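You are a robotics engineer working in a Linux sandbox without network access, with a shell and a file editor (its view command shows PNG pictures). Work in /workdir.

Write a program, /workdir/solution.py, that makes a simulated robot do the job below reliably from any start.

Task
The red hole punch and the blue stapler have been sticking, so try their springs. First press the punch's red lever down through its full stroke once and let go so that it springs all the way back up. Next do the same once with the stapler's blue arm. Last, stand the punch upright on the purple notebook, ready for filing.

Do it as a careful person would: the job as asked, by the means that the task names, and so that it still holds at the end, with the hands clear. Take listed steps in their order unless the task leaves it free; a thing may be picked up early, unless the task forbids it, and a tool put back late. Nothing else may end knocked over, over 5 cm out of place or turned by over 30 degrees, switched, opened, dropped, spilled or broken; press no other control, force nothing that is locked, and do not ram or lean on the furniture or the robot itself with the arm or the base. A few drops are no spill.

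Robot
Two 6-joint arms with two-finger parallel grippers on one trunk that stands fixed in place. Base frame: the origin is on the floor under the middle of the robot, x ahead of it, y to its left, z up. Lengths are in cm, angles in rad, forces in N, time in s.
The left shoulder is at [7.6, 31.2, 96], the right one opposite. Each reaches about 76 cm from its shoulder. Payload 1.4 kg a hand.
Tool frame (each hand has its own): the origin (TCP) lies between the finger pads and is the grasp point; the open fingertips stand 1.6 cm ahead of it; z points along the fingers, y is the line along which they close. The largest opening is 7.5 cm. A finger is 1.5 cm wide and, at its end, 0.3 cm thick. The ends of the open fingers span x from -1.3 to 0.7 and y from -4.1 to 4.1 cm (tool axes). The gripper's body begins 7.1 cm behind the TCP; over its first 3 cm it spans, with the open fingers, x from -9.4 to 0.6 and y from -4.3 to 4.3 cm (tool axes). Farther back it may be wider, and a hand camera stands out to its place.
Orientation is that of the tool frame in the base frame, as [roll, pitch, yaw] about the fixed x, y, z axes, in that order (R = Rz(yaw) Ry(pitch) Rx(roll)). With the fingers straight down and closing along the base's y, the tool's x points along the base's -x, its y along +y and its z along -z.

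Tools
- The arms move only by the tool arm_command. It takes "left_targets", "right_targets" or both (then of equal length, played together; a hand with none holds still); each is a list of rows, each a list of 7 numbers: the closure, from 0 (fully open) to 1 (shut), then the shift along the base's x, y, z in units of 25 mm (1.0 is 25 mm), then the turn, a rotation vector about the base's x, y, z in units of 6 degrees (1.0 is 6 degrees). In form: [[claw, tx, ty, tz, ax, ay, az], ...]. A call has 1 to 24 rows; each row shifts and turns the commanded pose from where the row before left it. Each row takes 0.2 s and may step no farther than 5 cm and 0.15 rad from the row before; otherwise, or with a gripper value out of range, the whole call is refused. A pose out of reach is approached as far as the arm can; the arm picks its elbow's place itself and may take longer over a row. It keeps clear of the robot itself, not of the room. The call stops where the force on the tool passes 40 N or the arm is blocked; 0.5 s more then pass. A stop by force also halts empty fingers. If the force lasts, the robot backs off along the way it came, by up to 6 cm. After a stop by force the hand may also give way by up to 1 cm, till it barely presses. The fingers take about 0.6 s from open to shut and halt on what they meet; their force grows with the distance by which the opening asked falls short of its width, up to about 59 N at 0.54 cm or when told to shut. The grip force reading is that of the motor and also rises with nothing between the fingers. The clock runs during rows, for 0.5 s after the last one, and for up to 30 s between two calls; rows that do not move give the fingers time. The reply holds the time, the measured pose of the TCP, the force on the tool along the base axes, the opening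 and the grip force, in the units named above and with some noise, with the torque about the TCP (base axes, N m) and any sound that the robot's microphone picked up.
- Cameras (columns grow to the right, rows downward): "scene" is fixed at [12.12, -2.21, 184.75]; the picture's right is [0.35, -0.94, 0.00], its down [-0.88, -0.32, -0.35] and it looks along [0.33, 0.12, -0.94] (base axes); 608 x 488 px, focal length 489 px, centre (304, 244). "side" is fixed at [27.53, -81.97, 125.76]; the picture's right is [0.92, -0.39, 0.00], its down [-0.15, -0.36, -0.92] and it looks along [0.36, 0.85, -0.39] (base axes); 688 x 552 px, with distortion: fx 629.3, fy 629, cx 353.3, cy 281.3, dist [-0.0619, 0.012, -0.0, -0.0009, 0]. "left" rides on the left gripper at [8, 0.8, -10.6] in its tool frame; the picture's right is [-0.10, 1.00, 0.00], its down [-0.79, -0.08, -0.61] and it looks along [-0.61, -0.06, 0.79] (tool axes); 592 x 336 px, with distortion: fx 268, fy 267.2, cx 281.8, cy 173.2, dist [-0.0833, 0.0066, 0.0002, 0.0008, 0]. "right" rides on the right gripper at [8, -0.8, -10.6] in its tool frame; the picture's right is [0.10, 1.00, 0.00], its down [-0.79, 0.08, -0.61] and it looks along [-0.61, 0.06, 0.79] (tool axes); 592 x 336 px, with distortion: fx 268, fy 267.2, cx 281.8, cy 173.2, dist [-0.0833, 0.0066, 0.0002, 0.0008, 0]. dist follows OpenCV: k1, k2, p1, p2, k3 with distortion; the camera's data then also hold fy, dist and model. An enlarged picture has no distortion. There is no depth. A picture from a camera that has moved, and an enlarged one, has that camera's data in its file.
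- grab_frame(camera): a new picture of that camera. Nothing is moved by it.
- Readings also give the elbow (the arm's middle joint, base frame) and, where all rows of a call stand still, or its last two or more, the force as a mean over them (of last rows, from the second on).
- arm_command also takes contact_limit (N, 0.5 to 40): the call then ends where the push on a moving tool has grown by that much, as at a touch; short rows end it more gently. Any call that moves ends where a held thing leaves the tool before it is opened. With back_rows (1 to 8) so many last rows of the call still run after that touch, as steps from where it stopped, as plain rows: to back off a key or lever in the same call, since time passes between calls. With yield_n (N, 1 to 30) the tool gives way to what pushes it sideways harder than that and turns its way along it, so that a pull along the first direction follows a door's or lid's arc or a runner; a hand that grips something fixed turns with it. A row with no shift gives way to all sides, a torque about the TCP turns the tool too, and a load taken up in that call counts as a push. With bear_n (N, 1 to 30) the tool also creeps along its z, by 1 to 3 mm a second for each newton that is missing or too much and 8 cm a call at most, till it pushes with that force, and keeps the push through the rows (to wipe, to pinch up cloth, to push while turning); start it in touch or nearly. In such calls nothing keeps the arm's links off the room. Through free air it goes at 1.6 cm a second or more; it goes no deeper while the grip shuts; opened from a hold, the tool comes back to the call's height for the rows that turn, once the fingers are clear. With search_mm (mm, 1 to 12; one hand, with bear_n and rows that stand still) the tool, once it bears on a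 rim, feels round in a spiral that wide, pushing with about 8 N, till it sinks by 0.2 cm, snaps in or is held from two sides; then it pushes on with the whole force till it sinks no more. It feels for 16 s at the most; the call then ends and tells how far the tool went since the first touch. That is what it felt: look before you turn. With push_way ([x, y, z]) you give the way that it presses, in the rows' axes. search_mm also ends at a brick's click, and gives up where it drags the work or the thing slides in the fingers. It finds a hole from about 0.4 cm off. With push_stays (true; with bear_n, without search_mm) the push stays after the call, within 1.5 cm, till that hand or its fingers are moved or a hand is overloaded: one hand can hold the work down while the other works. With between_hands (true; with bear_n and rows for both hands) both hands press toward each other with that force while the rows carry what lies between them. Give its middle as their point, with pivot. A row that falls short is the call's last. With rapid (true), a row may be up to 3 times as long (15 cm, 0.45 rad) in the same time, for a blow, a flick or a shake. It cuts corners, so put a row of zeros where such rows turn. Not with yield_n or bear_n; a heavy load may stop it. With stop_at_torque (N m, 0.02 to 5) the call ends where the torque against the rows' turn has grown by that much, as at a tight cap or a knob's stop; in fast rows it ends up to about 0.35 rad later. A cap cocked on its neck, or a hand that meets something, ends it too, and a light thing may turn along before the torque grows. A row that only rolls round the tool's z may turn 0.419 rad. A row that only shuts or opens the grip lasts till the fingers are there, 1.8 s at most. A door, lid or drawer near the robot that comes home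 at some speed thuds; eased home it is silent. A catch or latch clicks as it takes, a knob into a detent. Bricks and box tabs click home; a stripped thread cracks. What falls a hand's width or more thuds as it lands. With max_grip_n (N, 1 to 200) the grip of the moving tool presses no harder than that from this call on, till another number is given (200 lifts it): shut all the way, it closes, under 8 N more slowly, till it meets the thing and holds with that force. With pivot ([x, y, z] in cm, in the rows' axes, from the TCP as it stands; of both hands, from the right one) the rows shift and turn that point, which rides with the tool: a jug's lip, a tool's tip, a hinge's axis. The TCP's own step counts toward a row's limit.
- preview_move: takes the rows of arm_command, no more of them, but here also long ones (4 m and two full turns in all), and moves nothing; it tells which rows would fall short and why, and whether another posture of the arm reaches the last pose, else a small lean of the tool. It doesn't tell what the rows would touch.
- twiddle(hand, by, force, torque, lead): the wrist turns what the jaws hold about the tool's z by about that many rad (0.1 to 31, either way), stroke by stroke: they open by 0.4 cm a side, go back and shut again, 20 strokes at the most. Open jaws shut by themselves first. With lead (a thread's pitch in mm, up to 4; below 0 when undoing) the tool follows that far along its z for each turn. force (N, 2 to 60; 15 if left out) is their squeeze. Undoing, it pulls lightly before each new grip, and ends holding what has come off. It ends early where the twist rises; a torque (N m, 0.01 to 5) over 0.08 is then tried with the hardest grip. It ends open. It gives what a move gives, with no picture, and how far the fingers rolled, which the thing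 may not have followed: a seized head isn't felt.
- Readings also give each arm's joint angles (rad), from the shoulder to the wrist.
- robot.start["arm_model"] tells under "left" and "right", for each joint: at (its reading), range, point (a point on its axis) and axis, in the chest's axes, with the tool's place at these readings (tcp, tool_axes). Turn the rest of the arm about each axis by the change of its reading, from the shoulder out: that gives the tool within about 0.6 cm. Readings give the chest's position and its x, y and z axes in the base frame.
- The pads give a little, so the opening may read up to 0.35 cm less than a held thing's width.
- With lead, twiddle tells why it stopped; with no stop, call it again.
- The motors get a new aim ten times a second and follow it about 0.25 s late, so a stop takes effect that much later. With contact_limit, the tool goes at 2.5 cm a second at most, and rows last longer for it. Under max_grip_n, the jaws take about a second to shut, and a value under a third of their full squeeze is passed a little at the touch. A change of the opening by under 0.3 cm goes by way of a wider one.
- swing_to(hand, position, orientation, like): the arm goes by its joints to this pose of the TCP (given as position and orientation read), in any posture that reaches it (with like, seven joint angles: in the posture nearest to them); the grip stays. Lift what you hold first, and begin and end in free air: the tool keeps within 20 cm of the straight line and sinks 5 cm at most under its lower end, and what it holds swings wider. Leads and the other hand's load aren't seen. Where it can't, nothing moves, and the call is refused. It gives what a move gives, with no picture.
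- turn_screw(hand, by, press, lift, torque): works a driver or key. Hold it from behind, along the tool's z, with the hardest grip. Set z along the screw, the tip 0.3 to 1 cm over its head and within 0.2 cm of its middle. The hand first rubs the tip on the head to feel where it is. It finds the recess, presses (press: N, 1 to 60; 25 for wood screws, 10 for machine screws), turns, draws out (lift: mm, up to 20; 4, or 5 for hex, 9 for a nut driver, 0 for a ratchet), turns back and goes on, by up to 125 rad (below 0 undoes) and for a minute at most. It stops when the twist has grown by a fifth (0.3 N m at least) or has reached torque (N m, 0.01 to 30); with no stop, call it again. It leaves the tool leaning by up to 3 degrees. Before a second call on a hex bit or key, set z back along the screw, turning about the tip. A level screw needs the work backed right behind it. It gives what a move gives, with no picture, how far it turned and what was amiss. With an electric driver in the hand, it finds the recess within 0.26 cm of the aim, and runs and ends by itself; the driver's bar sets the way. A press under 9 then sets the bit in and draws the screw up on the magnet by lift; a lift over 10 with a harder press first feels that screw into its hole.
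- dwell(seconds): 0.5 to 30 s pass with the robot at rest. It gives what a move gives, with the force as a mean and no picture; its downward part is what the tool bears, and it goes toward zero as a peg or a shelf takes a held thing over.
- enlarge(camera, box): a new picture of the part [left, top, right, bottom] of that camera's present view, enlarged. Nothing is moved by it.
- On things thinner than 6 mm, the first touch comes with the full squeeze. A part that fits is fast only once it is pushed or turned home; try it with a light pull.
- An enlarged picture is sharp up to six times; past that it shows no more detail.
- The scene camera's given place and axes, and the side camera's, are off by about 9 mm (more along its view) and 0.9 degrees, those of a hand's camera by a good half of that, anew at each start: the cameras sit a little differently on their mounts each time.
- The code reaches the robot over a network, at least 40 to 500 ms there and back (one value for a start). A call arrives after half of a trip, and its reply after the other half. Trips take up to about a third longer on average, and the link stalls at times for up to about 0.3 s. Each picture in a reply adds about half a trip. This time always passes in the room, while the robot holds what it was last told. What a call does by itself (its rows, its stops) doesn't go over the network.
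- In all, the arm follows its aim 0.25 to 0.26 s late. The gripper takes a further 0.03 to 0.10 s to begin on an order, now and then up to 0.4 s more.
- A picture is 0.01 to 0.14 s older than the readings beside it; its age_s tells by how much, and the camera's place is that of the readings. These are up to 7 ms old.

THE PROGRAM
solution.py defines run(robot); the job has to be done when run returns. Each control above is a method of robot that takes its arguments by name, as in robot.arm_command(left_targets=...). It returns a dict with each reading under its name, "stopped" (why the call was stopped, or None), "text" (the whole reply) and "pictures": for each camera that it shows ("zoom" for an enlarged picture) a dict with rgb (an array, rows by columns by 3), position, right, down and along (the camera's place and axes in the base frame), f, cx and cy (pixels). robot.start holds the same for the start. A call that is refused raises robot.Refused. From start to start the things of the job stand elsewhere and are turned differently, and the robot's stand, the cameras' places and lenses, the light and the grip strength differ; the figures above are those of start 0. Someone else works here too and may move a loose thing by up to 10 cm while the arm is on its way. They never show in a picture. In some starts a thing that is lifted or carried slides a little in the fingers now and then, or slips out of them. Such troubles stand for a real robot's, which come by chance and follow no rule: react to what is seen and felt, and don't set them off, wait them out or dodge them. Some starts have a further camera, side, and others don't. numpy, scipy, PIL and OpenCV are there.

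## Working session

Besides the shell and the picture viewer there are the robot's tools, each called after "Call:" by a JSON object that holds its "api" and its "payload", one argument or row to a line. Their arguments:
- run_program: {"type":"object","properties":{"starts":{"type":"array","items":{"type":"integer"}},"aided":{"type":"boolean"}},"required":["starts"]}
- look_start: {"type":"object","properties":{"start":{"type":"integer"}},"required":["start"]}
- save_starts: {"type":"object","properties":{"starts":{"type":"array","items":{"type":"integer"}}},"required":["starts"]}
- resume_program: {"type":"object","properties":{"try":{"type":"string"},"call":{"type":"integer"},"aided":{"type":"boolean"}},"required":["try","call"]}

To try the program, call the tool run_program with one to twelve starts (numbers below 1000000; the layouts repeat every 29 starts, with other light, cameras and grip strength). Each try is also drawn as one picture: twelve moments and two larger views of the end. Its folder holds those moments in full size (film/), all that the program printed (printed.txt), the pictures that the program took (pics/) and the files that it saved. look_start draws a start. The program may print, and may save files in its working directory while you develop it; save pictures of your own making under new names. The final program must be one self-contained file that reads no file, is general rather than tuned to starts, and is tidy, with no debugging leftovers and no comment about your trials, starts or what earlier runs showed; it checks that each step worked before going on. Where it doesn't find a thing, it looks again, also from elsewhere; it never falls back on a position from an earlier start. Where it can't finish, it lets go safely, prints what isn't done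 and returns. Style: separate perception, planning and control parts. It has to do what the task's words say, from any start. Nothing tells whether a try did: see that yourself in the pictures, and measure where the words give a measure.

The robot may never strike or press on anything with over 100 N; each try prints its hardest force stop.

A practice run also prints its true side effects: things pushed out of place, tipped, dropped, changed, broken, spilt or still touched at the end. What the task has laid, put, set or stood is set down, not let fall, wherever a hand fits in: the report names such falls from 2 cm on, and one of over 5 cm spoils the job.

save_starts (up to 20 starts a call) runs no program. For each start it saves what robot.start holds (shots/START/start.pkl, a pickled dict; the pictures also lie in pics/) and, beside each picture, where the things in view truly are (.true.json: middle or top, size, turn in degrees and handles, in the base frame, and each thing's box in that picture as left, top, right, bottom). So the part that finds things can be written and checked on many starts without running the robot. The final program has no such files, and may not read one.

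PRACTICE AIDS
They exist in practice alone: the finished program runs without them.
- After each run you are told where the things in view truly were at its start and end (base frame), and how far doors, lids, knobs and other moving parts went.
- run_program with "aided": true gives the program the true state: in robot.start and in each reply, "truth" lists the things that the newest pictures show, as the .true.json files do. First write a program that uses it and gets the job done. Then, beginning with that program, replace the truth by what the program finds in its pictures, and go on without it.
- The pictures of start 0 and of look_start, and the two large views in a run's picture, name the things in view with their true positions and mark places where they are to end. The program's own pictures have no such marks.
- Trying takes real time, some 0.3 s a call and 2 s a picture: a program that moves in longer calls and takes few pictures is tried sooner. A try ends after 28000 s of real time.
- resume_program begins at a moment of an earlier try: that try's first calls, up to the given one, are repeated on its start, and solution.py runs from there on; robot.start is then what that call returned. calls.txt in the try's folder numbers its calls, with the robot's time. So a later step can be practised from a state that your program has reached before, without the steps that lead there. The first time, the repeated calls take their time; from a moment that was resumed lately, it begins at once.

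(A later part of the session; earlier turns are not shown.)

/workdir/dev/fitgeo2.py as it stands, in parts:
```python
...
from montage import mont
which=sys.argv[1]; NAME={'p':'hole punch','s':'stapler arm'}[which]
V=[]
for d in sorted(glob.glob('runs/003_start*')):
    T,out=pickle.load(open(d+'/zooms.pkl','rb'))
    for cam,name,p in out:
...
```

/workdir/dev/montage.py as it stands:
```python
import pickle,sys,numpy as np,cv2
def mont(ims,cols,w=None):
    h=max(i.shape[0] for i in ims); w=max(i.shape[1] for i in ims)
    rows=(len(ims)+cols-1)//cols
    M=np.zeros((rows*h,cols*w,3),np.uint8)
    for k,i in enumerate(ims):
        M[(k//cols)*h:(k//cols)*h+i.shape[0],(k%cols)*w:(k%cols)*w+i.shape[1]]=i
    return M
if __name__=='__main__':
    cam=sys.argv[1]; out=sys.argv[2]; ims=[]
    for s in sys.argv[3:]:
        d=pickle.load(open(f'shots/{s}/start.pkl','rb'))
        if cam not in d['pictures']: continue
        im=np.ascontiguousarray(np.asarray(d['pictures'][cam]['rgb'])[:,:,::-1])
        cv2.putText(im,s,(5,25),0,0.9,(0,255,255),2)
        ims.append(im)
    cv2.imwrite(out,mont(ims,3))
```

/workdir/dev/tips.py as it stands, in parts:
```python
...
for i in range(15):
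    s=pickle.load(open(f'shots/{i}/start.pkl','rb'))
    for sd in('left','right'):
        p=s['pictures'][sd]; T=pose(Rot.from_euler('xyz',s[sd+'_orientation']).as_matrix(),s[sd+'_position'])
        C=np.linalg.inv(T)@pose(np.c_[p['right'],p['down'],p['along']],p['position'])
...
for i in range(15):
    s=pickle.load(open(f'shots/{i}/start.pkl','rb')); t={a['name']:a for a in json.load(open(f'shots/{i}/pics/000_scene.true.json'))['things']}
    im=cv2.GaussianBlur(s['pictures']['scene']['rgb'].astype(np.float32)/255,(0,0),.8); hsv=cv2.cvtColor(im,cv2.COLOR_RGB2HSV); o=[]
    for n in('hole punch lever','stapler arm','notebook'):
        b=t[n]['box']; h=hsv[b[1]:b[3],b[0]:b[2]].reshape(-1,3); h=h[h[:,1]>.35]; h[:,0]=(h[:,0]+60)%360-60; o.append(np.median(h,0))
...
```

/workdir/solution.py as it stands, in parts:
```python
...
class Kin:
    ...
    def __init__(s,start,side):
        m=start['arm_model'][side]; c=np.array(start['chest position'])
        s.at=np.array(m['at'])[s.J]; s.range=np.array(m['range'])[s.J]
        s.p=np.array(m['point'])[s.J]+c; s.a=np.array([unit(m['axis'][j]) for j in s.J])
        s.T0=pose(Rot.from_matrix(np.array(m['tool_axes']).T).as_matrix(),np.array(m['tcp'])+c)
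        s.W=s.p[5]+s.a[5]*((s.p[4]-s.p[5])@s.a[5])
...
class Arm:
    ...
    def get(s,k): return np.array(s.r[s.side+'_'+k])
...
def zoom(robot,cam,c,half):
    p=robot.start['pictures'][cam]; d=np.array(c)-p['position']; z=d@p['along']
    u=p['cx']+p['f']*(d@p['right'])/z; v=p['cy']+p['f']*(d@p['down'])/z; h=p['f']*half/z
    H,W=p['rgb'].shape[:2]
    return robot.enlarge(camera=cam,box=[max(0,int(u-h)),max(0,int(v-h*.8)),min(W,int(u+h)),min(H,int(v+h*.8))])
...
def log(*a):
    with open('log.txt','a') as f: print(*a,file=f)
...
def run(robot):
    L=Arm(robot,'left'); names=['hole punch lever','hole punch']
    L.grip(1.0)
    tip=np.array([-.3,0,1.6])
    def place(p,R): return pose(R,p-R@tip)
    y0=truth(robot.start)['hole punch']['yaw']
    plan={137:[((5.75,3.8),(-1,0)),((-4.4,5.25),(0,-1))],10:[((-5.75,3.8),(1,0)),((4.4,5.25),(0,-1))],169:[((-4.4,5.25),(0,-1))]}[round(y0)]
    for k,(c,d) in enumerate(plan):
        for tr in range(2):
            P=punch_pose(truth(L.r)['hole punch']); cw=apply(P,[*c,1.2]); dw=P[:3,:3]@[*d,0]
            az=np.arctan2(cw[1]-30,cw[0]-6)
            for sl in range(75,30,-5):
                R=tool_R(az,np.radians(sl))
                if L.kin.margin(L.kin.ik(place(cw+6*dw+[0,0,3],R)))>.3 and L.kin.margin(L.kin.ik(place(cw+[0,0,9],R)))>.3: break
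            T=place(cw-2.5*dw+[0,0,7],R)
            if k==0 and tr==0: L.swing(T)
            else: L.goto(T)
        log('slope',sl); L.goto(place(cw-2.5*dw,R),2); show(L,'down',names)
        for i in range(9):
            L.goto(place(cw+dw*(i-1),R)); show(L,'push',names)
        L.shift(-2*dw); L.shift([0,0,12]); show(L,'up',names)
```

View /workdir/dev/ms.png

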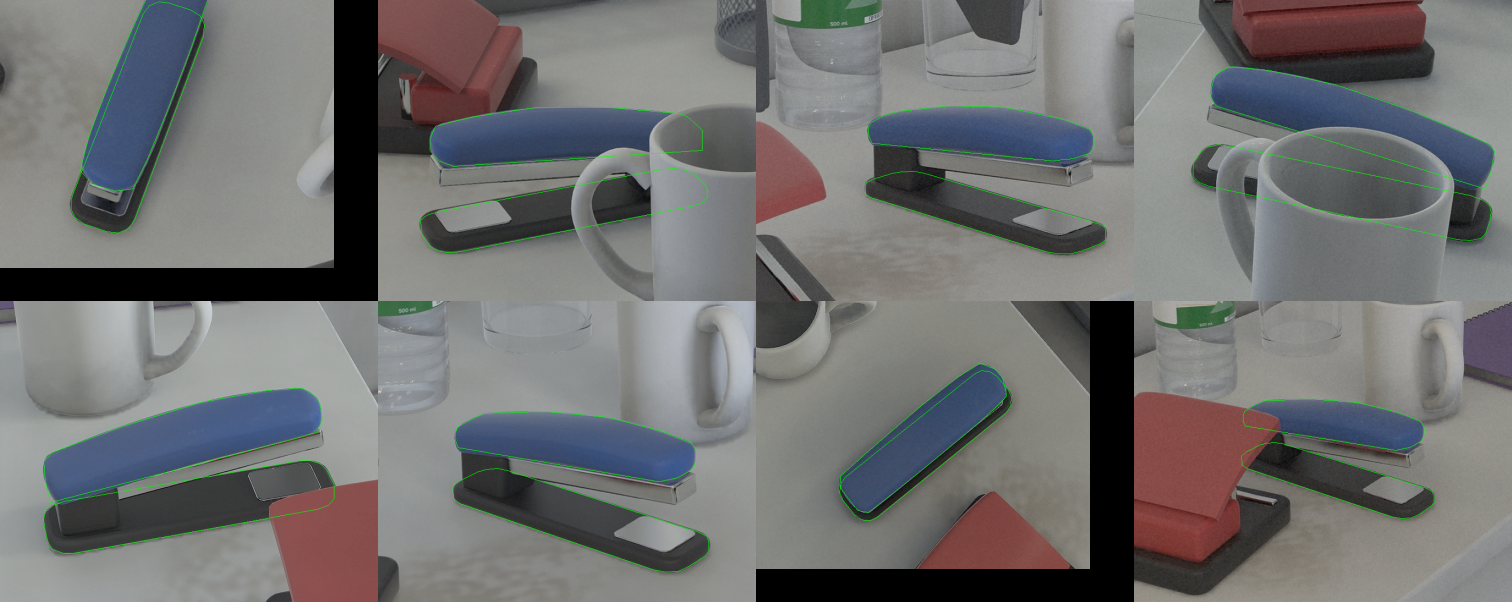

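```bash
cd /workdir; cat > src/a_head.py <<'E'
"""Press the hole punch and the stapler once each, then stand the punch on the notebook.

Lengths are in cm, angles in rad, forces in N. A pose is a 4 x 4 matrix in the base frame.
A thing's own frame has its origin under its middle and z up; where it has a lever,
y points from the pressed end to the hinge.
"""
from dataclasses import dataclass, field, replace
from itertools import product

import cv2
import numpy as np
from scipy import ndimage
from scipy.optimize import least_squares
from scipy.spatial.transform import Rotation

X, Y, Z = np.eye(3)
DEG = np.pi / 180


class Setback(Exception):
    """A step did not go as planned; it may be tried anew after a fresh look."""


class GiveUp(Exception):
    """The job cannot be finished."""


# ============================================================================ geometry

def unit(vector):
    return np.asarray(vector, float) / np.linalg.norm(vector)


def turn(axis, angle):
    """Rotation matrix about a unit axis; a stack of them for an array of angles."""
    return Rotation.from_rotvec(np.multiply.outer(angle, axis)).as_matrix()


def pose(rotation=np.eye(3), position=(0, 0, 0)):
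    matrix = np.eye(4)
    matrix[:3, :3], matrix[:3, 3] = rotation, position
    return matrix


def shifted(matrix, shift):
    return pose(position=shift) @ matrix


def turn_about(rotation, point):
    return pose(rotation, point - rotation @ point)


def apply(matrix, points):
    """Points moved by a pose, or by each pose of a stack."""
    moved = np.asarray(points, float) @ np.swapaxes(matrix[..., :3, :3], -1, -2)
    return moved + (matrix[..., None, :3, 3] if matrix.ndim > 2 else matrix[:3, 3])


def gap(start, end):
    """Shift and rotation vector that lead from one pose to another."""
    return end[:3, 3] - start[:3, 3], Rotation.from_matrix(end[:3, :3] @ start[:3, :3].T).as_rotvec()


def wrap(angle):
    return (angle + np.pi) % (2 * np.pi) - np.pi


def grid(xs, ys, zs):
    return np.array(list(product(xs, ys, zs)), float)


# ============================================================================ shapes

@dataclass(frozen=True, eq=False)
class Shape:
    """A thing as convex pieces: coloured and fixed, coloured and hinged, and black."""
    name: str
    hue: float
    size: tuple
    body: list
    lever: list = field(default_factory=list)
    black: list = field(default_factory=list)
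    pivot: np.ndarray = None
    stroke: float = 0.0
    button: np.ndarray = None
    press_force: float = 0.0

    def swing(self, angle):
        """Motion of the lever when it is pressed by this angle."""
        return turn_about(turn(X, angle), self.pivot) if self.lever else np.eye(4)

    def coloured(self, angle):
        swing = self.swing(angle)
        return self.body + [apply(swing, piece) for piece in self.lever]


def slab(half_x, ys, zs, radius, bevel):
    """A box with rounded upright corners and a bevelled top."""
    levels = ((zs[0], radius), (zs[1] - bevel, radius), (zs[1], radius - bevel))
    return np.array([[sx * (half_x - radius + r * np.cos(a)), y + sy * (r * np.sin(a) - radius), z]
                     for sx in (-1, 1) for sy, y in zip((-1, 1), ys)
                     for a in np.linspace(0, np.pi / 2, 4) for z, r in levels])


def section(y, half_width, bottom, top, crown):
    """Cross-section of a lever with a flat underside and an arched top."""
    return np.array([[u * half_width, y, top - crown * u * u] for u in (-1, -0.6, 0, 0.6, 1)]
                    + [[-half_width, y, bottom], [half_width, y, bottom]])


PUNCH_SECTIONS = [section(*row, 0.22) for row in (
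    (2.85, 5.33, 3.70, 4.25), (1.15, 5.33, 4.80, 5.40), (-0.70, 5.33, 5.65, 6.28),
    (-2.40, 5.33, 6.20, 6.85), (-4.00, 5.33, 6.52, 7.18), (-4.80, 4.90, 6.65, 7.25))]
STAPLER_SECTIONS = [section(*row) for row in (
    (-6.85, 0.70, 4.45, 5.35, 0.4), (-6.35, 1.52, 4.40, 5.68, 0.7), (-4.50, 1.72, 4.30, 5.80, 0.7),
    (-1.00, 1.78, 4.10, 5.68, 0.7), (3.00, 1.76, 3.80, 5.00, 0.7), (6.70, 1.65, 3.25, 4.02, 0.6),
    (7.20, 1.00, 3.15, 3.50, 0.3))]

PUNCH = Shape("hole punch", hue=2, size=(11.5, 10.5, 7.3),
              body=[slab(5.12, (0, 4.35), (1.7, 3.8), 0.35, 0.3)],
              lever=[np.vstack(pair) for pair in zip(PUNCH_SECTIONS, PUNCH_SECTIONS[1:])],
              black=[slab(5.7, (-5.2, 5.2), (0, 1.7), 0.9, 0.2)],
              pivot=np.array([0, 2.85, 3.4]), stroke=16 * DEG,
              button=np.array([0, -3.2, 7.05]), press_force=24)
STAPLER = Shape("stapler", hue=221, size=(3.8, 15.0, 5.9), body=[],
                lever=[np.vstack(STAPLER_SECTIONS)],
                black=[slab(1.9, (-7.5, 7.5), (0, 0.55), 1.2, 0.2), slab(1.5, (3.8, 7.0), (0, 3.2), 0.3, 0.1)],
                pivot=np.array([0, 5.9, 2.4]), stroke=9 * DEG,
                button=np.array([0, -4.0, 5.8]), press_force=15)
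NOTEBOOK = Shape("notebook", hue=266, size=(15.0, 21.0, 1.3),
                 body=[grid((-7.4, 7.4), (-10.5, 10.5), (1.1, 1.3))])
THINGS = (PUNCH, STAPLER, NOTEBOOK)

FULL_OPENING = 7.5
FINGERTIP = np.array([0, 0, 1.6])
FINGER_PROFILE = np.array([(-7.1, -9.0, 2.9), (-5.7, -9.0, 2.9), (-4.4, -6.6, 2.3),
                           (-2.4, -3.9, 1.3), (0.0, -1.8, 0.6), (1.6, -0.7, 0.3)])
RAIL = grid(np.linspace(-9.4, 0.6, 5), np.linspace(-4.3, 4.3, 3), (-10.1, -7.1))


def finger_points(opening, side, steps=8):
    """Points on one finger in the tool frame; the profile gives z, far x and thickness."""
    points = []
    for z in np.linspace(-7.1, 1.6, steps):
        far, thickness = (np.interp(z, FINGER_PROFILE[:, 0], FINGER_PROFILE[:, k]) for k in (1, 2))
        points.append(grid(np.linspace(far, 0.7, steps // 2),
                           side * (opening / 2 + np.array([0, thickness])), [z]))
    return np.vstack(points)


@dataclass(frozen=True, eq=False)
class Thing:
    """A shape where it was seen. Skew is how a hand was found turned from its reading."""
    shape: Shape
    position: np.ndarray
    yaw: float
    angle: float = 0.0
    skew: np.ndarray = field(default_factory=lambda: np.zeros(3))
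    match: float = 0.0
    cost: float = np.inf

    @property
    def pose(self):
        return pose(turn(Z, self.yaw), self.position)

    def footprint(self, margin=0.0, steps=2):
        xs, ys = (np.linspace(-1, 1, steps) * (side / 2 + margin) for side in self.shape.size[:2])
        return apply(self.pose, grid(xs, ys, [0]))

    def covers(self, points, margin=0.0):
        """Which of these points lie over the thing's footprint."""
        local = np.abs(apply(np.linalg.inv(self.pose), points)[..., :2])
        return (local <= np.array(self.shape.size[:2]) / 2 + margin).all(-1)

E
cat > src/b_perception.py <<'E'

# ============================================================================ perception

TOP_HEIGHT = 80.0
WORK_AREA = np.array([[30.0, -70.0], [100.0, 70.0]])
GOOD_MATCH = 0.78


class View:
    """A picture freed of distortion and colour cast, with its camera.

    For a hand camera, tool is the hand's pose as read, and shift corrects the camera's mount.
    """

    def __init__(self, picture, tool=None, opening=0.0, shift=(0, 0, 0)):
        focal = picture["f"]
        self.lens = np.array([[focal, 0, picture["cx"] - 0.5],
                              [0, picture.get("fy", focal), picture["cy"] - 0.5], [0, 0, 1]])
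        rgb = np.asarray(picture["rgb"], np.float32) / 255
        if picture.get("dist") is not None:
            rgb = cv2.undistort(rgb, self.lens, np.asarray(picture["dist"], float))
        rgb = cv2.GaussianBlur(rgb, (0, 0), 1.0)
        grey = rgb[np.ptp(rgb, axis=2) <= 0.3 * rgb.max(2)]
        if len(grey):
            tint = np.maximum(np.median(grey, 0), 1e-3)
            rgb *= tint.mean() / tint
        self.rgb = rgb
        self.hsv = cv2.cvtColor(rgb, cv2.COLOR_RGB2HSV)
        axes = np.column_stack([picture["right"], picture["down"], picture["along"]])
        self.pose = pose(Rotation.from_matrix(axes).as_matrix(), picture["position"])
        self.tool = tool
        self.hidden = np.ones(rgb.shape[:2], bool)
        self.hidden[2:-2, 2:-2] = False
        if tool is not None:
            self.pose = shifted(self.pose, tool[:3, :3] @ shift)
            own = [piece for side in (-1, 1) for piece in self.slices(finger_points(opening, side))]
            gripper = self.draw([apply(tool, piece) for piece in own + [RAIL]])
            self.hidden |= ndimage.binary_dilation(gripper, iterations=6)

    @staticmethod
    def slices(finger):
        """A finger's points as convex pieces, each between two neighbouring cross-sections."""
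        levels = np.unique(finger[:, 2])
        return [finger[(finger[:, 2] >= low) & (finger[:, 2] <= high)] for low, high in zip(levels, levels[1:])]

    def skewed(self, skew):
        """The camera's pose if the hand is turned by skew from its reading."""
        if self.tool is None:
            return self.pose
        return turn_about(Rotation.from_rotvec(skew).as_matrix(), self.tool[:3, 3]) @ self.pose

    def project(self, points, camera=None):
        camera = self.pose if camera is None else camera
        local = (np.asarray(points, float) - camera[:3, 3]) @ camera[:3, :3]
        return local[..., :2] / np.maximum(local[..., 2:], 0.5) * np.diag(self.lens)[:2] + self.lens[:2, 2]

    def on_plane(self, pixels, height):
        """Where the rays through these pixels meet a level plane."""
        rays = np.column_stack([pixels, np.ones(len(pixels))]) @ np.linalg.inv(self.lens).T @ self.pose[:3, :3].T
        return self.pose[:3, 3] + rays * (height - self.pose[2, 3]) / np.minimum(rays[:, 2:], -1e-3)

    def pixels_per_cm(self, point):
        return self.lens[0, 0] / max((point - self.pose[:3, 3]) @ self.pose[:3, 2], 5.0)

    def draw(self, pieces, camera=None):
        canvas = np.zeros(self.hidden.shape, np.uint8)
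        for piece in pieces:
            corners = np.clip(self.project(piece, camera), -1e4, 1e4).round().astype(np.int32)
            cv2.fillConvexPoly(canvas, cv2.convexHull(corners), 1)
        return canvas > 0

    def blobs(self, shape):
        """Masks of the patches that have the shape's colour, the largest first."""
        hue, saturation, value = np.moveaxis(self.hsv, 2, 0)
        chroma = saturation * value
        mask = (np.abs(wrap((hue - shape.hue) * DEG)) < 22 * DEG) & (saturation > 0.22) & (chroma > 0.02)
        if mask.any():
            mask &= chroma > 0.3 * np.percentile(chroma[mask], 60)
        labels, _ = ndimage.label(ndimage.binary_opening(mask, np.ones((3, 3))))
        sizes = np.bincount(labels.ravel())[1:]
        return [labels == k + 1 for k in np.argsort(-sizes)[:5] if sizes[k] > 40]


def border(mask, skip=None, most=None):
    """Pixels along the border of a mask, without those under skip."""
    rings = cv2.findContours(mask.astype(np.uint8), cv2.RETR_LIST, cv2.CHAIN_APPROX_NONE)[0]
    points = np.vstack([np.zeros((0, 2), int)] + [ring[:, 0] for ring in rings if len(ring) > 20])
    if skip is not None:
        points = points[~skip[points[:, 1], points[:, 0]]]
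    return points[::1 + len(points) // most if most else 1].astype(float)


def outside_by(points, corners):
    """How far each pixel lies outside the convex hull of the corners; negative inside."""
    hull = corners[cv2.convexHull(corners.astype(np.float32), returnPoints=False)[:, 0]]
    edges = np.roll(hull, -1, 0) - hull
    normals = edges[:, ::-1] * [1, -1] / (np.hypot(*edges.T)[:, None] + 1e-9)
    return (points @ normals.T - (hull * normals).sum(1)).max(1)


class Outline:
    """The borders of a thing's coloured and black parts in one view, to fit its shape to."""

    def __init__(self, view, shape, near):
        self.view, self.shape = view, shape
        self.scale = view.pixels_per_cm(near)
        blobs = view.blobs(shape)
        self.mask = np.zeros_like(view.hidden)
        for blob in blobs:
            if blob.sum() > 0.15 * blobs[0].sum():
                self.mask |= ndimage.binary_fill_holes(blob)
        self.coloured = border(self.mask, view.hidden, 160)
        self.black = np.zeros((0, 2))
        if shape.black and blobs:
            away = ndimage.distance_transform_edt(~self.mask)
            value = view.hsv[..., 2]
            around = (away > 0) & (away < 5 * self.scale)
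            dark = ndimage.binary_opening(value < 0.52 * np.percentile(value[around], 75), iterations=2)
            self.black = border(dark | self.mask, view.hidden | (away < 4) | ~around, 120)

    def misses(self, values):
        """Distances in cm of the border points from the outline at these values."""
        body, camera = pose(turn(Z, values[3]), values[:3]), self.view.skewed(values[5:])
        camera = np.linalg.inv(body) @ camera
        parts = ((self.coloured, self.shape.coloured(values[4])), (self.black, self.shape.black))
        return np.concatenate([np.min([outside_by(points, self.view.project(piece, camera)) for piece in pieces], 0)
                               for points, pieces in parts if len(points)]) / self.scale

    def fit(self, guess, spread):
        """The best pose near the guess; spread: doubt in place, height, yaw, lever and skew."""
        if len(self.coloured) < 25:
            return replace(guess, match=0.0, cost=np.inf)
        prior = np.r_[guess.position, guess.yaw, guess.angle, guess.skew]
        doubt = np.repeat(spread, (2, 1, 1, 1, 3))
        coloured = np.arange(len(self.coloured) + len(self.black)) < len(self.coloured)

        def residuals(steps, reach):
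            misses = self.misses(prior + steps * doubt)
            softened = np.sign(misses) * np.sqrt(np.log1p((misses / reach) ** 2))
            weights = np.where(coloured, 1.0, 0.7 if reach < 1 else 0.0)
            return np.r_[softened * weights * min(reach, 0.5) * 5, steps]

        steps = np.zeros(8)
        for reach in (2.0, 0.4, 0.12):
            result = least_squares(residuals, steps, args=(reach,), max_nfev=20, ftol=1e-4,
                                   jac=lambda at, reach: slopes(residuals, at, 1e-3 / np.maximum(doubt, 0.1), reach))
            steps = result.x
        values = prior + steps * doubt
        found = Thing(self.shape, values[:3], wrap(values[3]), values[4], values[5:], cost=result.cost)
        drawn = self.view.draw([apply(found.pose, piece) for piece in self.shape.coloured(found.angle)],
                               self.view.skewed(found.skew))
        seen = ~self.view.hidden
        return replace(found, match=(drawn & self.mask & seen).sum() / max(((drawn | self.mask) & seen).sum(), 1))


def slopes(function, at, deltas, *args):
    """Jacobian by forward differences."""
    here = function(at, *args)
    return np.column_stack([(function(at + step, *args) - here) / step.sum() for step in np.diag(deltas)])


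def spot(view, shape):
    """Rough pose of the patch that best suits the shape's colour and size, or None."""
    best, least = None, 1.0
    for blob in view.blobs(shape):
        ring = view.on_plane(border(blob), TOP_HEIGHT + 0.75 * shape.size[2])[:, :2]
        if not len(ring):
            continue
        middle, sides, angle = cv2.minAreaRect(ring.astype(np.float32))
        misfit = abs(np.log(max(sides[0] * sides[1], 1e-3) / (shape.size[0] * shape.size[1])))
        if misfit < least and (WORK_AREA[0] < middle).all() and (middle < WORK_AREA[1]).all():
            best, least = Thing(shape, np.array([*middle, TOP_HEIGHT]), angle * DEG), misfit
    return best


def locate(view, rough):
    """Pose of a thing standing on the top, trying each way that it may be facing."""
    outline = Outline(view, rough.shape, rough.position)
    skew = 1e-4 if view.tool is None else 3 * DEG
    fits = [outline.fit(replace(rough, yaw=rough.yaw + k * np.pi / 2), (4.0, 0.05, 15 * DEG, 1e-4, skew))
            for k in range(4 if rough.shape.lever else 2)]
    return min(fits, key=lambda fit: fit.cost)


def mount_shift(views):
    """Correction of a hand camera's place, from where it sees the open fingertips.

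    The views are from different places; what is dark in all of them is taken for fingers.
    """
    view = views[-1]
    light = np.max([each.hsv[..., 2] / np.median(each.hsv[..., 2]) for each in views], 0)
    apexes = apply(view.tool, grid([0.7], (-3.85, 3.85), [1.55]))
    seen = []
    for u, v in view.project(apexes).astype(int):
        window = light[v - 28:v + 50, u - 28:u + 28]
        labels, count = ndimage.label(window < np.percentile(window, (8, 70)).mean())
        if not count:
            return None
        rows, columns = np.nonzero(labels == 1 + np.argmax(np.bincount(labels.ravel())[1:]))
        seen.append([u - 28 + columns[rows <= rows.min() + 2].mean(), v - 28.5 + rows.min()])
    result = least_squares(lambda shift: (view.project(apexes - view.tool[:3, :3] @ shift) - seen).ravel(), np.zeros(3))
    return result.x if np.abs(result.fun).max() < 2.0 and np.linalg.norm(result.x) < 2.2 else None

E
cat > dev/build.sh <<'E'
#!/bin/sh
cd /workdir; cat src/*.py > dev/sol.py; cp dev/sol.py solution.py; for f in "$@"; do cat $f >> solution.py; done
E
chmod +x dev/build.sh; dev/build.sh; cat > dev/t_perc.py <<'E'
import sys,pickle,json,glob,time; sys.path.insert(0,'dev')
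from sol import *
np.set_printoptions(precision=2,suppress=True,linewidth=200)
def true(T,sh):
    if sh is PUNCH: t=T['hole punch']; return np.array(t['centre'][:2]),t['yaw']
    if sh is STAPLER: t=T['stapler arm']; return np.array(t['pivot'][:2])-[5.9,0],-90
    t=T['notebook']; return np.array(t['centre'][:2]),t['yaw']
def err(f,T):
    p,y=true(T,f.shape); dy=wrap(f.yaw-y*DEG)/DEG
    if f.shape is NOTEBOOK: dy=(dy+90)%180-90
    return f'{f.position[:2]-p} {dy:.1f} m{f.match:.2f}'
if __name__=='__main__':
  for i in range(15):
    s=pickle.load(open(f'shots/{i}/start.pkl','rb')); T={a['name']:a for a in json.load(open(f'shots/{i}/pics/000_scene.true.json'))['things']}
    v=View(s['pictures']['scene']); t0=time.time()
    o=[err(locate(v,spot(v,sh)),T) for sh in THINGS]
    ms=[mount_shift([View(s['pictures'][sd],pose(Rotation.from_euler('xyz',s[sd+'_orientation']).as_matrix(),s[sd+'_position']),7.5)]) for sd in('left','right')]
    print(i,*o,*ms,round(time.time()-t0,1),sep=' | ')
  for d in sorted(glob.glob('runs/003_start*')):
    T,out=pickle.load(open(d+'/zooms.pkl','rb')); o=[]
    for cam,name,p in out[:2]:
        v=View(p); sh=PUNCH if name=='hole punch' else STAPLER; r=spot(v,sh); ol=Outline(v,sh,r.position)
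        o.append(err(locate(v,r),T)); o.append(np.sort([ol.fit(replace(r,yaw=r.yaw+k*np.pi/2),(4,.05,.26,1e-4,1e-4)).cost for k in range(4)]).round(0))
    print(d,*o)
E
python3 dev/t_perc.py
```

```text
0 | [2.23 2.42] -0.7 m0.93 | [2.17 2.12] 0.1 m0.96 | [1.98 2.18] -0.2 m0.98 | [0.09 0.19 0.74] | [ 0.54 -0.14 -0.21] | 1.8
1 | [0.36 0.31] -1.6 m0.95 | [0.15 0.18] -1.2 m0.98 | [-0.71  0.05] -1.3 m0.99 | [ 0.49  0.09 -0.17] | [-0.69  0.16  0.73] | 0.9
2 | [-1.46  2.29] -0.1 m0.97 | [-1.4   2.19] 0.4 m0.19 | [-1.3   2.45] 0.1 m0.97 | [-0.16  0.01  0.32] | [0.57 0.22 0.05] | 1.0
3 | [-0.15  1.24] -1.0 m0.97 | [-0.41  0.94] -0.9 m0.97 | [-0.99  1.14] -0.7 m0.98 | [ 0.5  -0.19  0.09] | [0.42 0.22 0.09] | 1.3
4 | [ 1.26 -0.89] -1.4 m0.97 | [ 1.12 -1.  ] -1.0 m0.95 | [ 0.22 -0.67] -0.9 m0.90 | [-1.02 -0.19  1.  ] | [-0.01 -0.43 -0.37] | 1.8
5 | [-0.18  1.14] -0.5 m0.97 | [-0.34  1.14] -0.5 m0.97 | [-0.56  1.01] -0.1 m0.96 | [-0.45  0.05  1.62] | [ 0.16 -0.2  -0.25] | 1.4
6 | [0.61 0.42] -1.9 m0.96 | [0.53 0.42] -0.5 m0.97 | [-0.09  1.29] 0.4 m0.91 | None | [-0.51 -0.01  0.76] | 1.4
7 | [-0.44  0.15] 0.0 m0.94 | [-0.56  0.01] 0.1 m0.96 | [-0.49  0.09] -0.1 m0.98 | [-0.54  0.09  0.69] | [-0.4   0.18  0.89] | 1.4
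8 | [0.78 0.48] -0.9 m0.97 | [0.71 0.36] -0.5 m0.98 | [0.38 0.63] -0.4 m0.99 | [ 0.35 -0.14 -0.42] | [-0.36 -0.12  0.81] | 1.2
9 | [-0.31  2.11] 0.1 m0.95 | [-0.44  1.93] -1.0 m0.97 | [-0.89  1.94] -0.8 m0.97 | [-0.29 -0.14  0.01] | [-0.12 -0.21 -0.21] | 1.4
10 | [-0.17 -0.2 ] -0.0 m0.95 | [ 0.07 -0.21] -0.3 m0.96 | [-0.21  0.34] -0.3 m0.97 | [ 0.49 -0.26  0.2 ] | [-0.31  0.73  0.62] | 1.4
11 | [-0.93 -1.28] -0.3 m0.97 | [-1.05 -1.35] -0.3 m0.97 | [-1.42 -1.99] -0.6 m0.99 | [-0.54  0.4   0.66] | [-0.34  0.26 -0.46] | 1.2
12 | [ 0.66 -0.92] -1.0 m0.97 | [ 0.8  -0.96] -0.4 m0.44 | [ 0.51 -0.79] -0.2 m0.98 | [-0.21  0.53 -0.91] | [ 0.2  -0.3  -0.39] | 1.2
13 | [ 0.08 -0.66] -0.9 m0.97 | [ 0.02 -0.61] -0.6 m0.97 | [-0.53 -0.59] -0.6 m0.96 | [-0.48 -0.53 -0.15] | [-0.92  0.    0.68] | 1.1
14 | [-1.26 -0.16] 1.1 m0.95 | [-1.01 -0.28] -0.1 m0.96 | [-1.3  0.1] 0.2 m0.96 | [0.25 0.06 0.45] | [ 0.55 -0.46 -0.35] | 1.4
runs/003_start0 [2.16 2.43] -0.7 m0.95 [ 41.  86. 104. 128.] [2.09 2.25] -0.0 m0.98 [23. 28. 46. 46.]
runs/003_start13 [ 0.05 -0.7 ] -1.1 m0.98 [ 27.  68.  92. 103.] [ 0.01 -0.69] -0.8 m0.98 [15. 31. 34. 49.]
runs/003_start14 [-1.07 -0.21] -0.1 m0.94 [ 33.  74.  82. 104.] [-0.98 -0.22] -0.1 m0.99 [11. 21. 39. 40.]
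runs/003_start3 [-0.13  1.22] -0.8 m0.98 [ 18.  70.  96. 103.] [-0.37  1.01] -1.2 m0.98 [14. 21. 32. 39.]
runs/003_start6 [0.67 0.43] -1.5 m0.97 [ 35.  91. 108. 129.] [0.56 0.5 ] -0.4 m0.97 [25. 33. 51. 51.]
runs/003_start8 [0.72 0.46] -0.7 m0.98 [ 11.  64.  74. 109.] [0.58 0.41] -0.4 m0.99 [ 1.  7. 20. 20.]
```

```bash
cd /workdir; python3 - <<'E'
s=open('src/b_perception.py').read()
s=s.replace("""        blobs = view.blobs(shape)
        self.mask""","""        centre = view.project(near)[::-1]
        blobs = [blob for blob in view.blobs(shape)
                 if np.hypot(*(np.argwhere(blob) - centre).T).min() < 14 * self.scale]
        self.mask""")
s+='''
class Scene:
    """The things, and where the top is bare, from one view from above."""

    CELL = 0.4

    def __init__(self, view, things):
        self.things = {thing.shape: thing for thing in things}
        self.offset = np.zeros(3)
        xs, ys = (np.arange(low, high, self.CELL) for low, high in WORK_AREA.T)
        cells = np.stack(np.meshgrid(xs, ys, [TOP_HEIGHT], indexing="ij"), -1)[:, :, 0]
        pixels = view.project(cells).astype(np.float32)

        def from_above(image):
            return cv2.remap(np.float32(image), pixels, None, cv2.INTER_LINEAR)

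        pieces = [apply(thing.pose, piece) for thing in things
                  for piece in thing.shape.coloured(0) + thing.shape.black]
        known = ndimage.binary_dilation(from_above(view.draw(pieces)) > 0, iterations=3)
        seen = from_above(~view.hidden) > 0.99
        shade = np.log(from_above(view.rgb) + 0.01)
        slope = np.stack(np.gradient(shade, self.CELL, axis=(0, 1)))
        self.front = self.front_edge(slope[0], seen & ~known, cells, things)
        behind = cells[..., 0] - np.polyval(self.front, cells[..., 1])
        ring = ndimage.binary_dilation(known, iterations=8) & ~known & seen & (behind > 1)
        edges = np.linalg.norm(slope, axis=(0, 3))
        plain = (np.abs(shade - np.median(shade[ring], 0)).max(2) < 0.4) & (edges < 0.17) & seen
        labels, _ = ndimage.label(ndimage.binary_opening((plain | known) & (behind > 0.8), iterations=2))
        bare = np.isin(labels, labels[known & (labels > 0)])
        labels, _ = ndimage.label(ndimage.binary_opening(~bare & (behind > 1.6)))
        clutter = (np.bincount(labels.ravel()) * self.CELL ** 2 > 6)[labels] & (labels > 0)
        self.to_clutter = ndimage.distance_transform_edt(~clutter) * self.CELL

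    @staticmethod
    def front_edge(slope, usable, cells, things):
        """The line x = a y + b of the top's front edge: the first long edge in front of the things."""
        contrast = np.where(usable, np.linalg.norm(slope, axis=2), np.nan)
        xs, ys = cells[:, 0, 0], cells[0, :, 1]
        places = np.array([thing.position for thing in things])
        columns = np.flatnonzero((ys > places[:, 1].min() - 10) & (ys < places[:, 1].max() + 10))
        lines = []
        for lean, row in product(np.linspace(-0.1, 0.1, 21), np.flatnonzero(xs < places[:, 0].min() - 1)):
            rows = np.clip(np.round(row + lean * (columns - columns.mean())).astype(int), 0, len(xs) - 1)
            along = contrast[rows, columns]
            if np.isfinite(along).mean() > 0.3:
                lines.append((np.nanpercentile(along, 35), xs[row], lean))
        strong = [line for line in lines if line[0] > max(0.08, 0.25 * max(lines)[0])]
        if not strong:
            return np.array([0, places[:, 0].min() - 4])
        nearest = max(line[1] for line in strong)
        _, x, lean = max(line for line in strong if line[1] > nearest - 1.2)
        return np.array([lean, x - lean * ys[columns].mean()])

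    def __getitem__(self, shape):
        thing = self.things[shape]
        return replace(thing, position=thing.position + self.offset)

    def anchor(self, thing):
        """Shift the whole scene so that it agrees with a close look at one thing."""
        self.offset = thing.position - self.things[thing.shape].position

    def from_clutter(self, points):
        """Level distance from whatever else stands on the top."""
        cells = ((points - self.offset)[..., :2] - WORK_AREA[0]) / self.CELL
        cells = np.clip(cells.round().astype(int), 0, np.array(self.to_clutter.shape) - 1)
        return self.to_clutter[cells[..., 0], cells[..., 1]]

    def from_edge(self, points):
        """How far behind the top's front edge the points lie."""
        local = points - self.offset
        return local[..., 0] - np.polyval(self.front, local[..., 1])

'''
open('src/b_perception.py','w').write(s)
E
dev/build.sh; cat > dev/t_map.py <<'E'
import sys,pickle,json,glob,time; sys.path.insert(0,'dev')
from sol import *
from montage import mont
ims=[]
for i in range(15):
    s=pickle.load(open(f'shots/{i}/start.pkl','rb')); T={a['name']:a for a in json.load(open(f'shots/{i}/pics/000_scene.true.json'))['things']}
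    v=View(s['pictures']['scene']); th=[locate(v,spot(v,sh)) for sh in THINGS]; t0=time.time(); S=Scene(v,th)
    print(i,S.front.round(2),round(S.from_edge(th[1].position),1),end='; ')
    xs,ys=(np.arange(a,b,S.CELL) for a,b in WORK_AREA.T); c=np.stack(np.meshgrid(xs,ys,[80],indexing='ij'),-1)[:,:,0]
    im=(255*np.clip(cv2.remap(v.rgb,v.project(c).astype(np.float32),None,1),0,1)**.7)[:,:,::-1].astype(np.uint8).copy()
    m=S.to_clutter==0; im[m]=im[m]*.6+np.array([0,100,100]); im[np.abs(S.from_edge(c))<.25]=(0,255,0)
    ims.append(im[::-1,::-1][15:])
cv2.imwrite('dev/m1.png',mont(ims,4))
E
python3 dev/t_map.py
```

```text
0 [4.000e-02 4.806e+01] 12.8; 1 [2.00e-02 4.64e+01] 12.5; 2 [-3.000e-02  4.967e+01] 13.3; 3 [1.000e-02 4.596e+01] 12.5; 4 [2.000e-02 3.358e+01] 26.4; 5 [ 0.  51.2] 12.5; 6 [1.000e-02 3.602e+01] 23.5; 7 [-2.000e-02  4.998e+01] 13.6; 8 [ 0.  47.2] 12.5; 9 [ 0.  51.2] 12.4; 10 [ 0.  38.8] 20.3; 11 [ 0.  50.4] 12.6; 12 [ 0.  46.4] 13.4; 13 [1.00e-02 4.68e+01] 12.1; 14 [-1.000e-02  4.604e+01] 12.0; 
```

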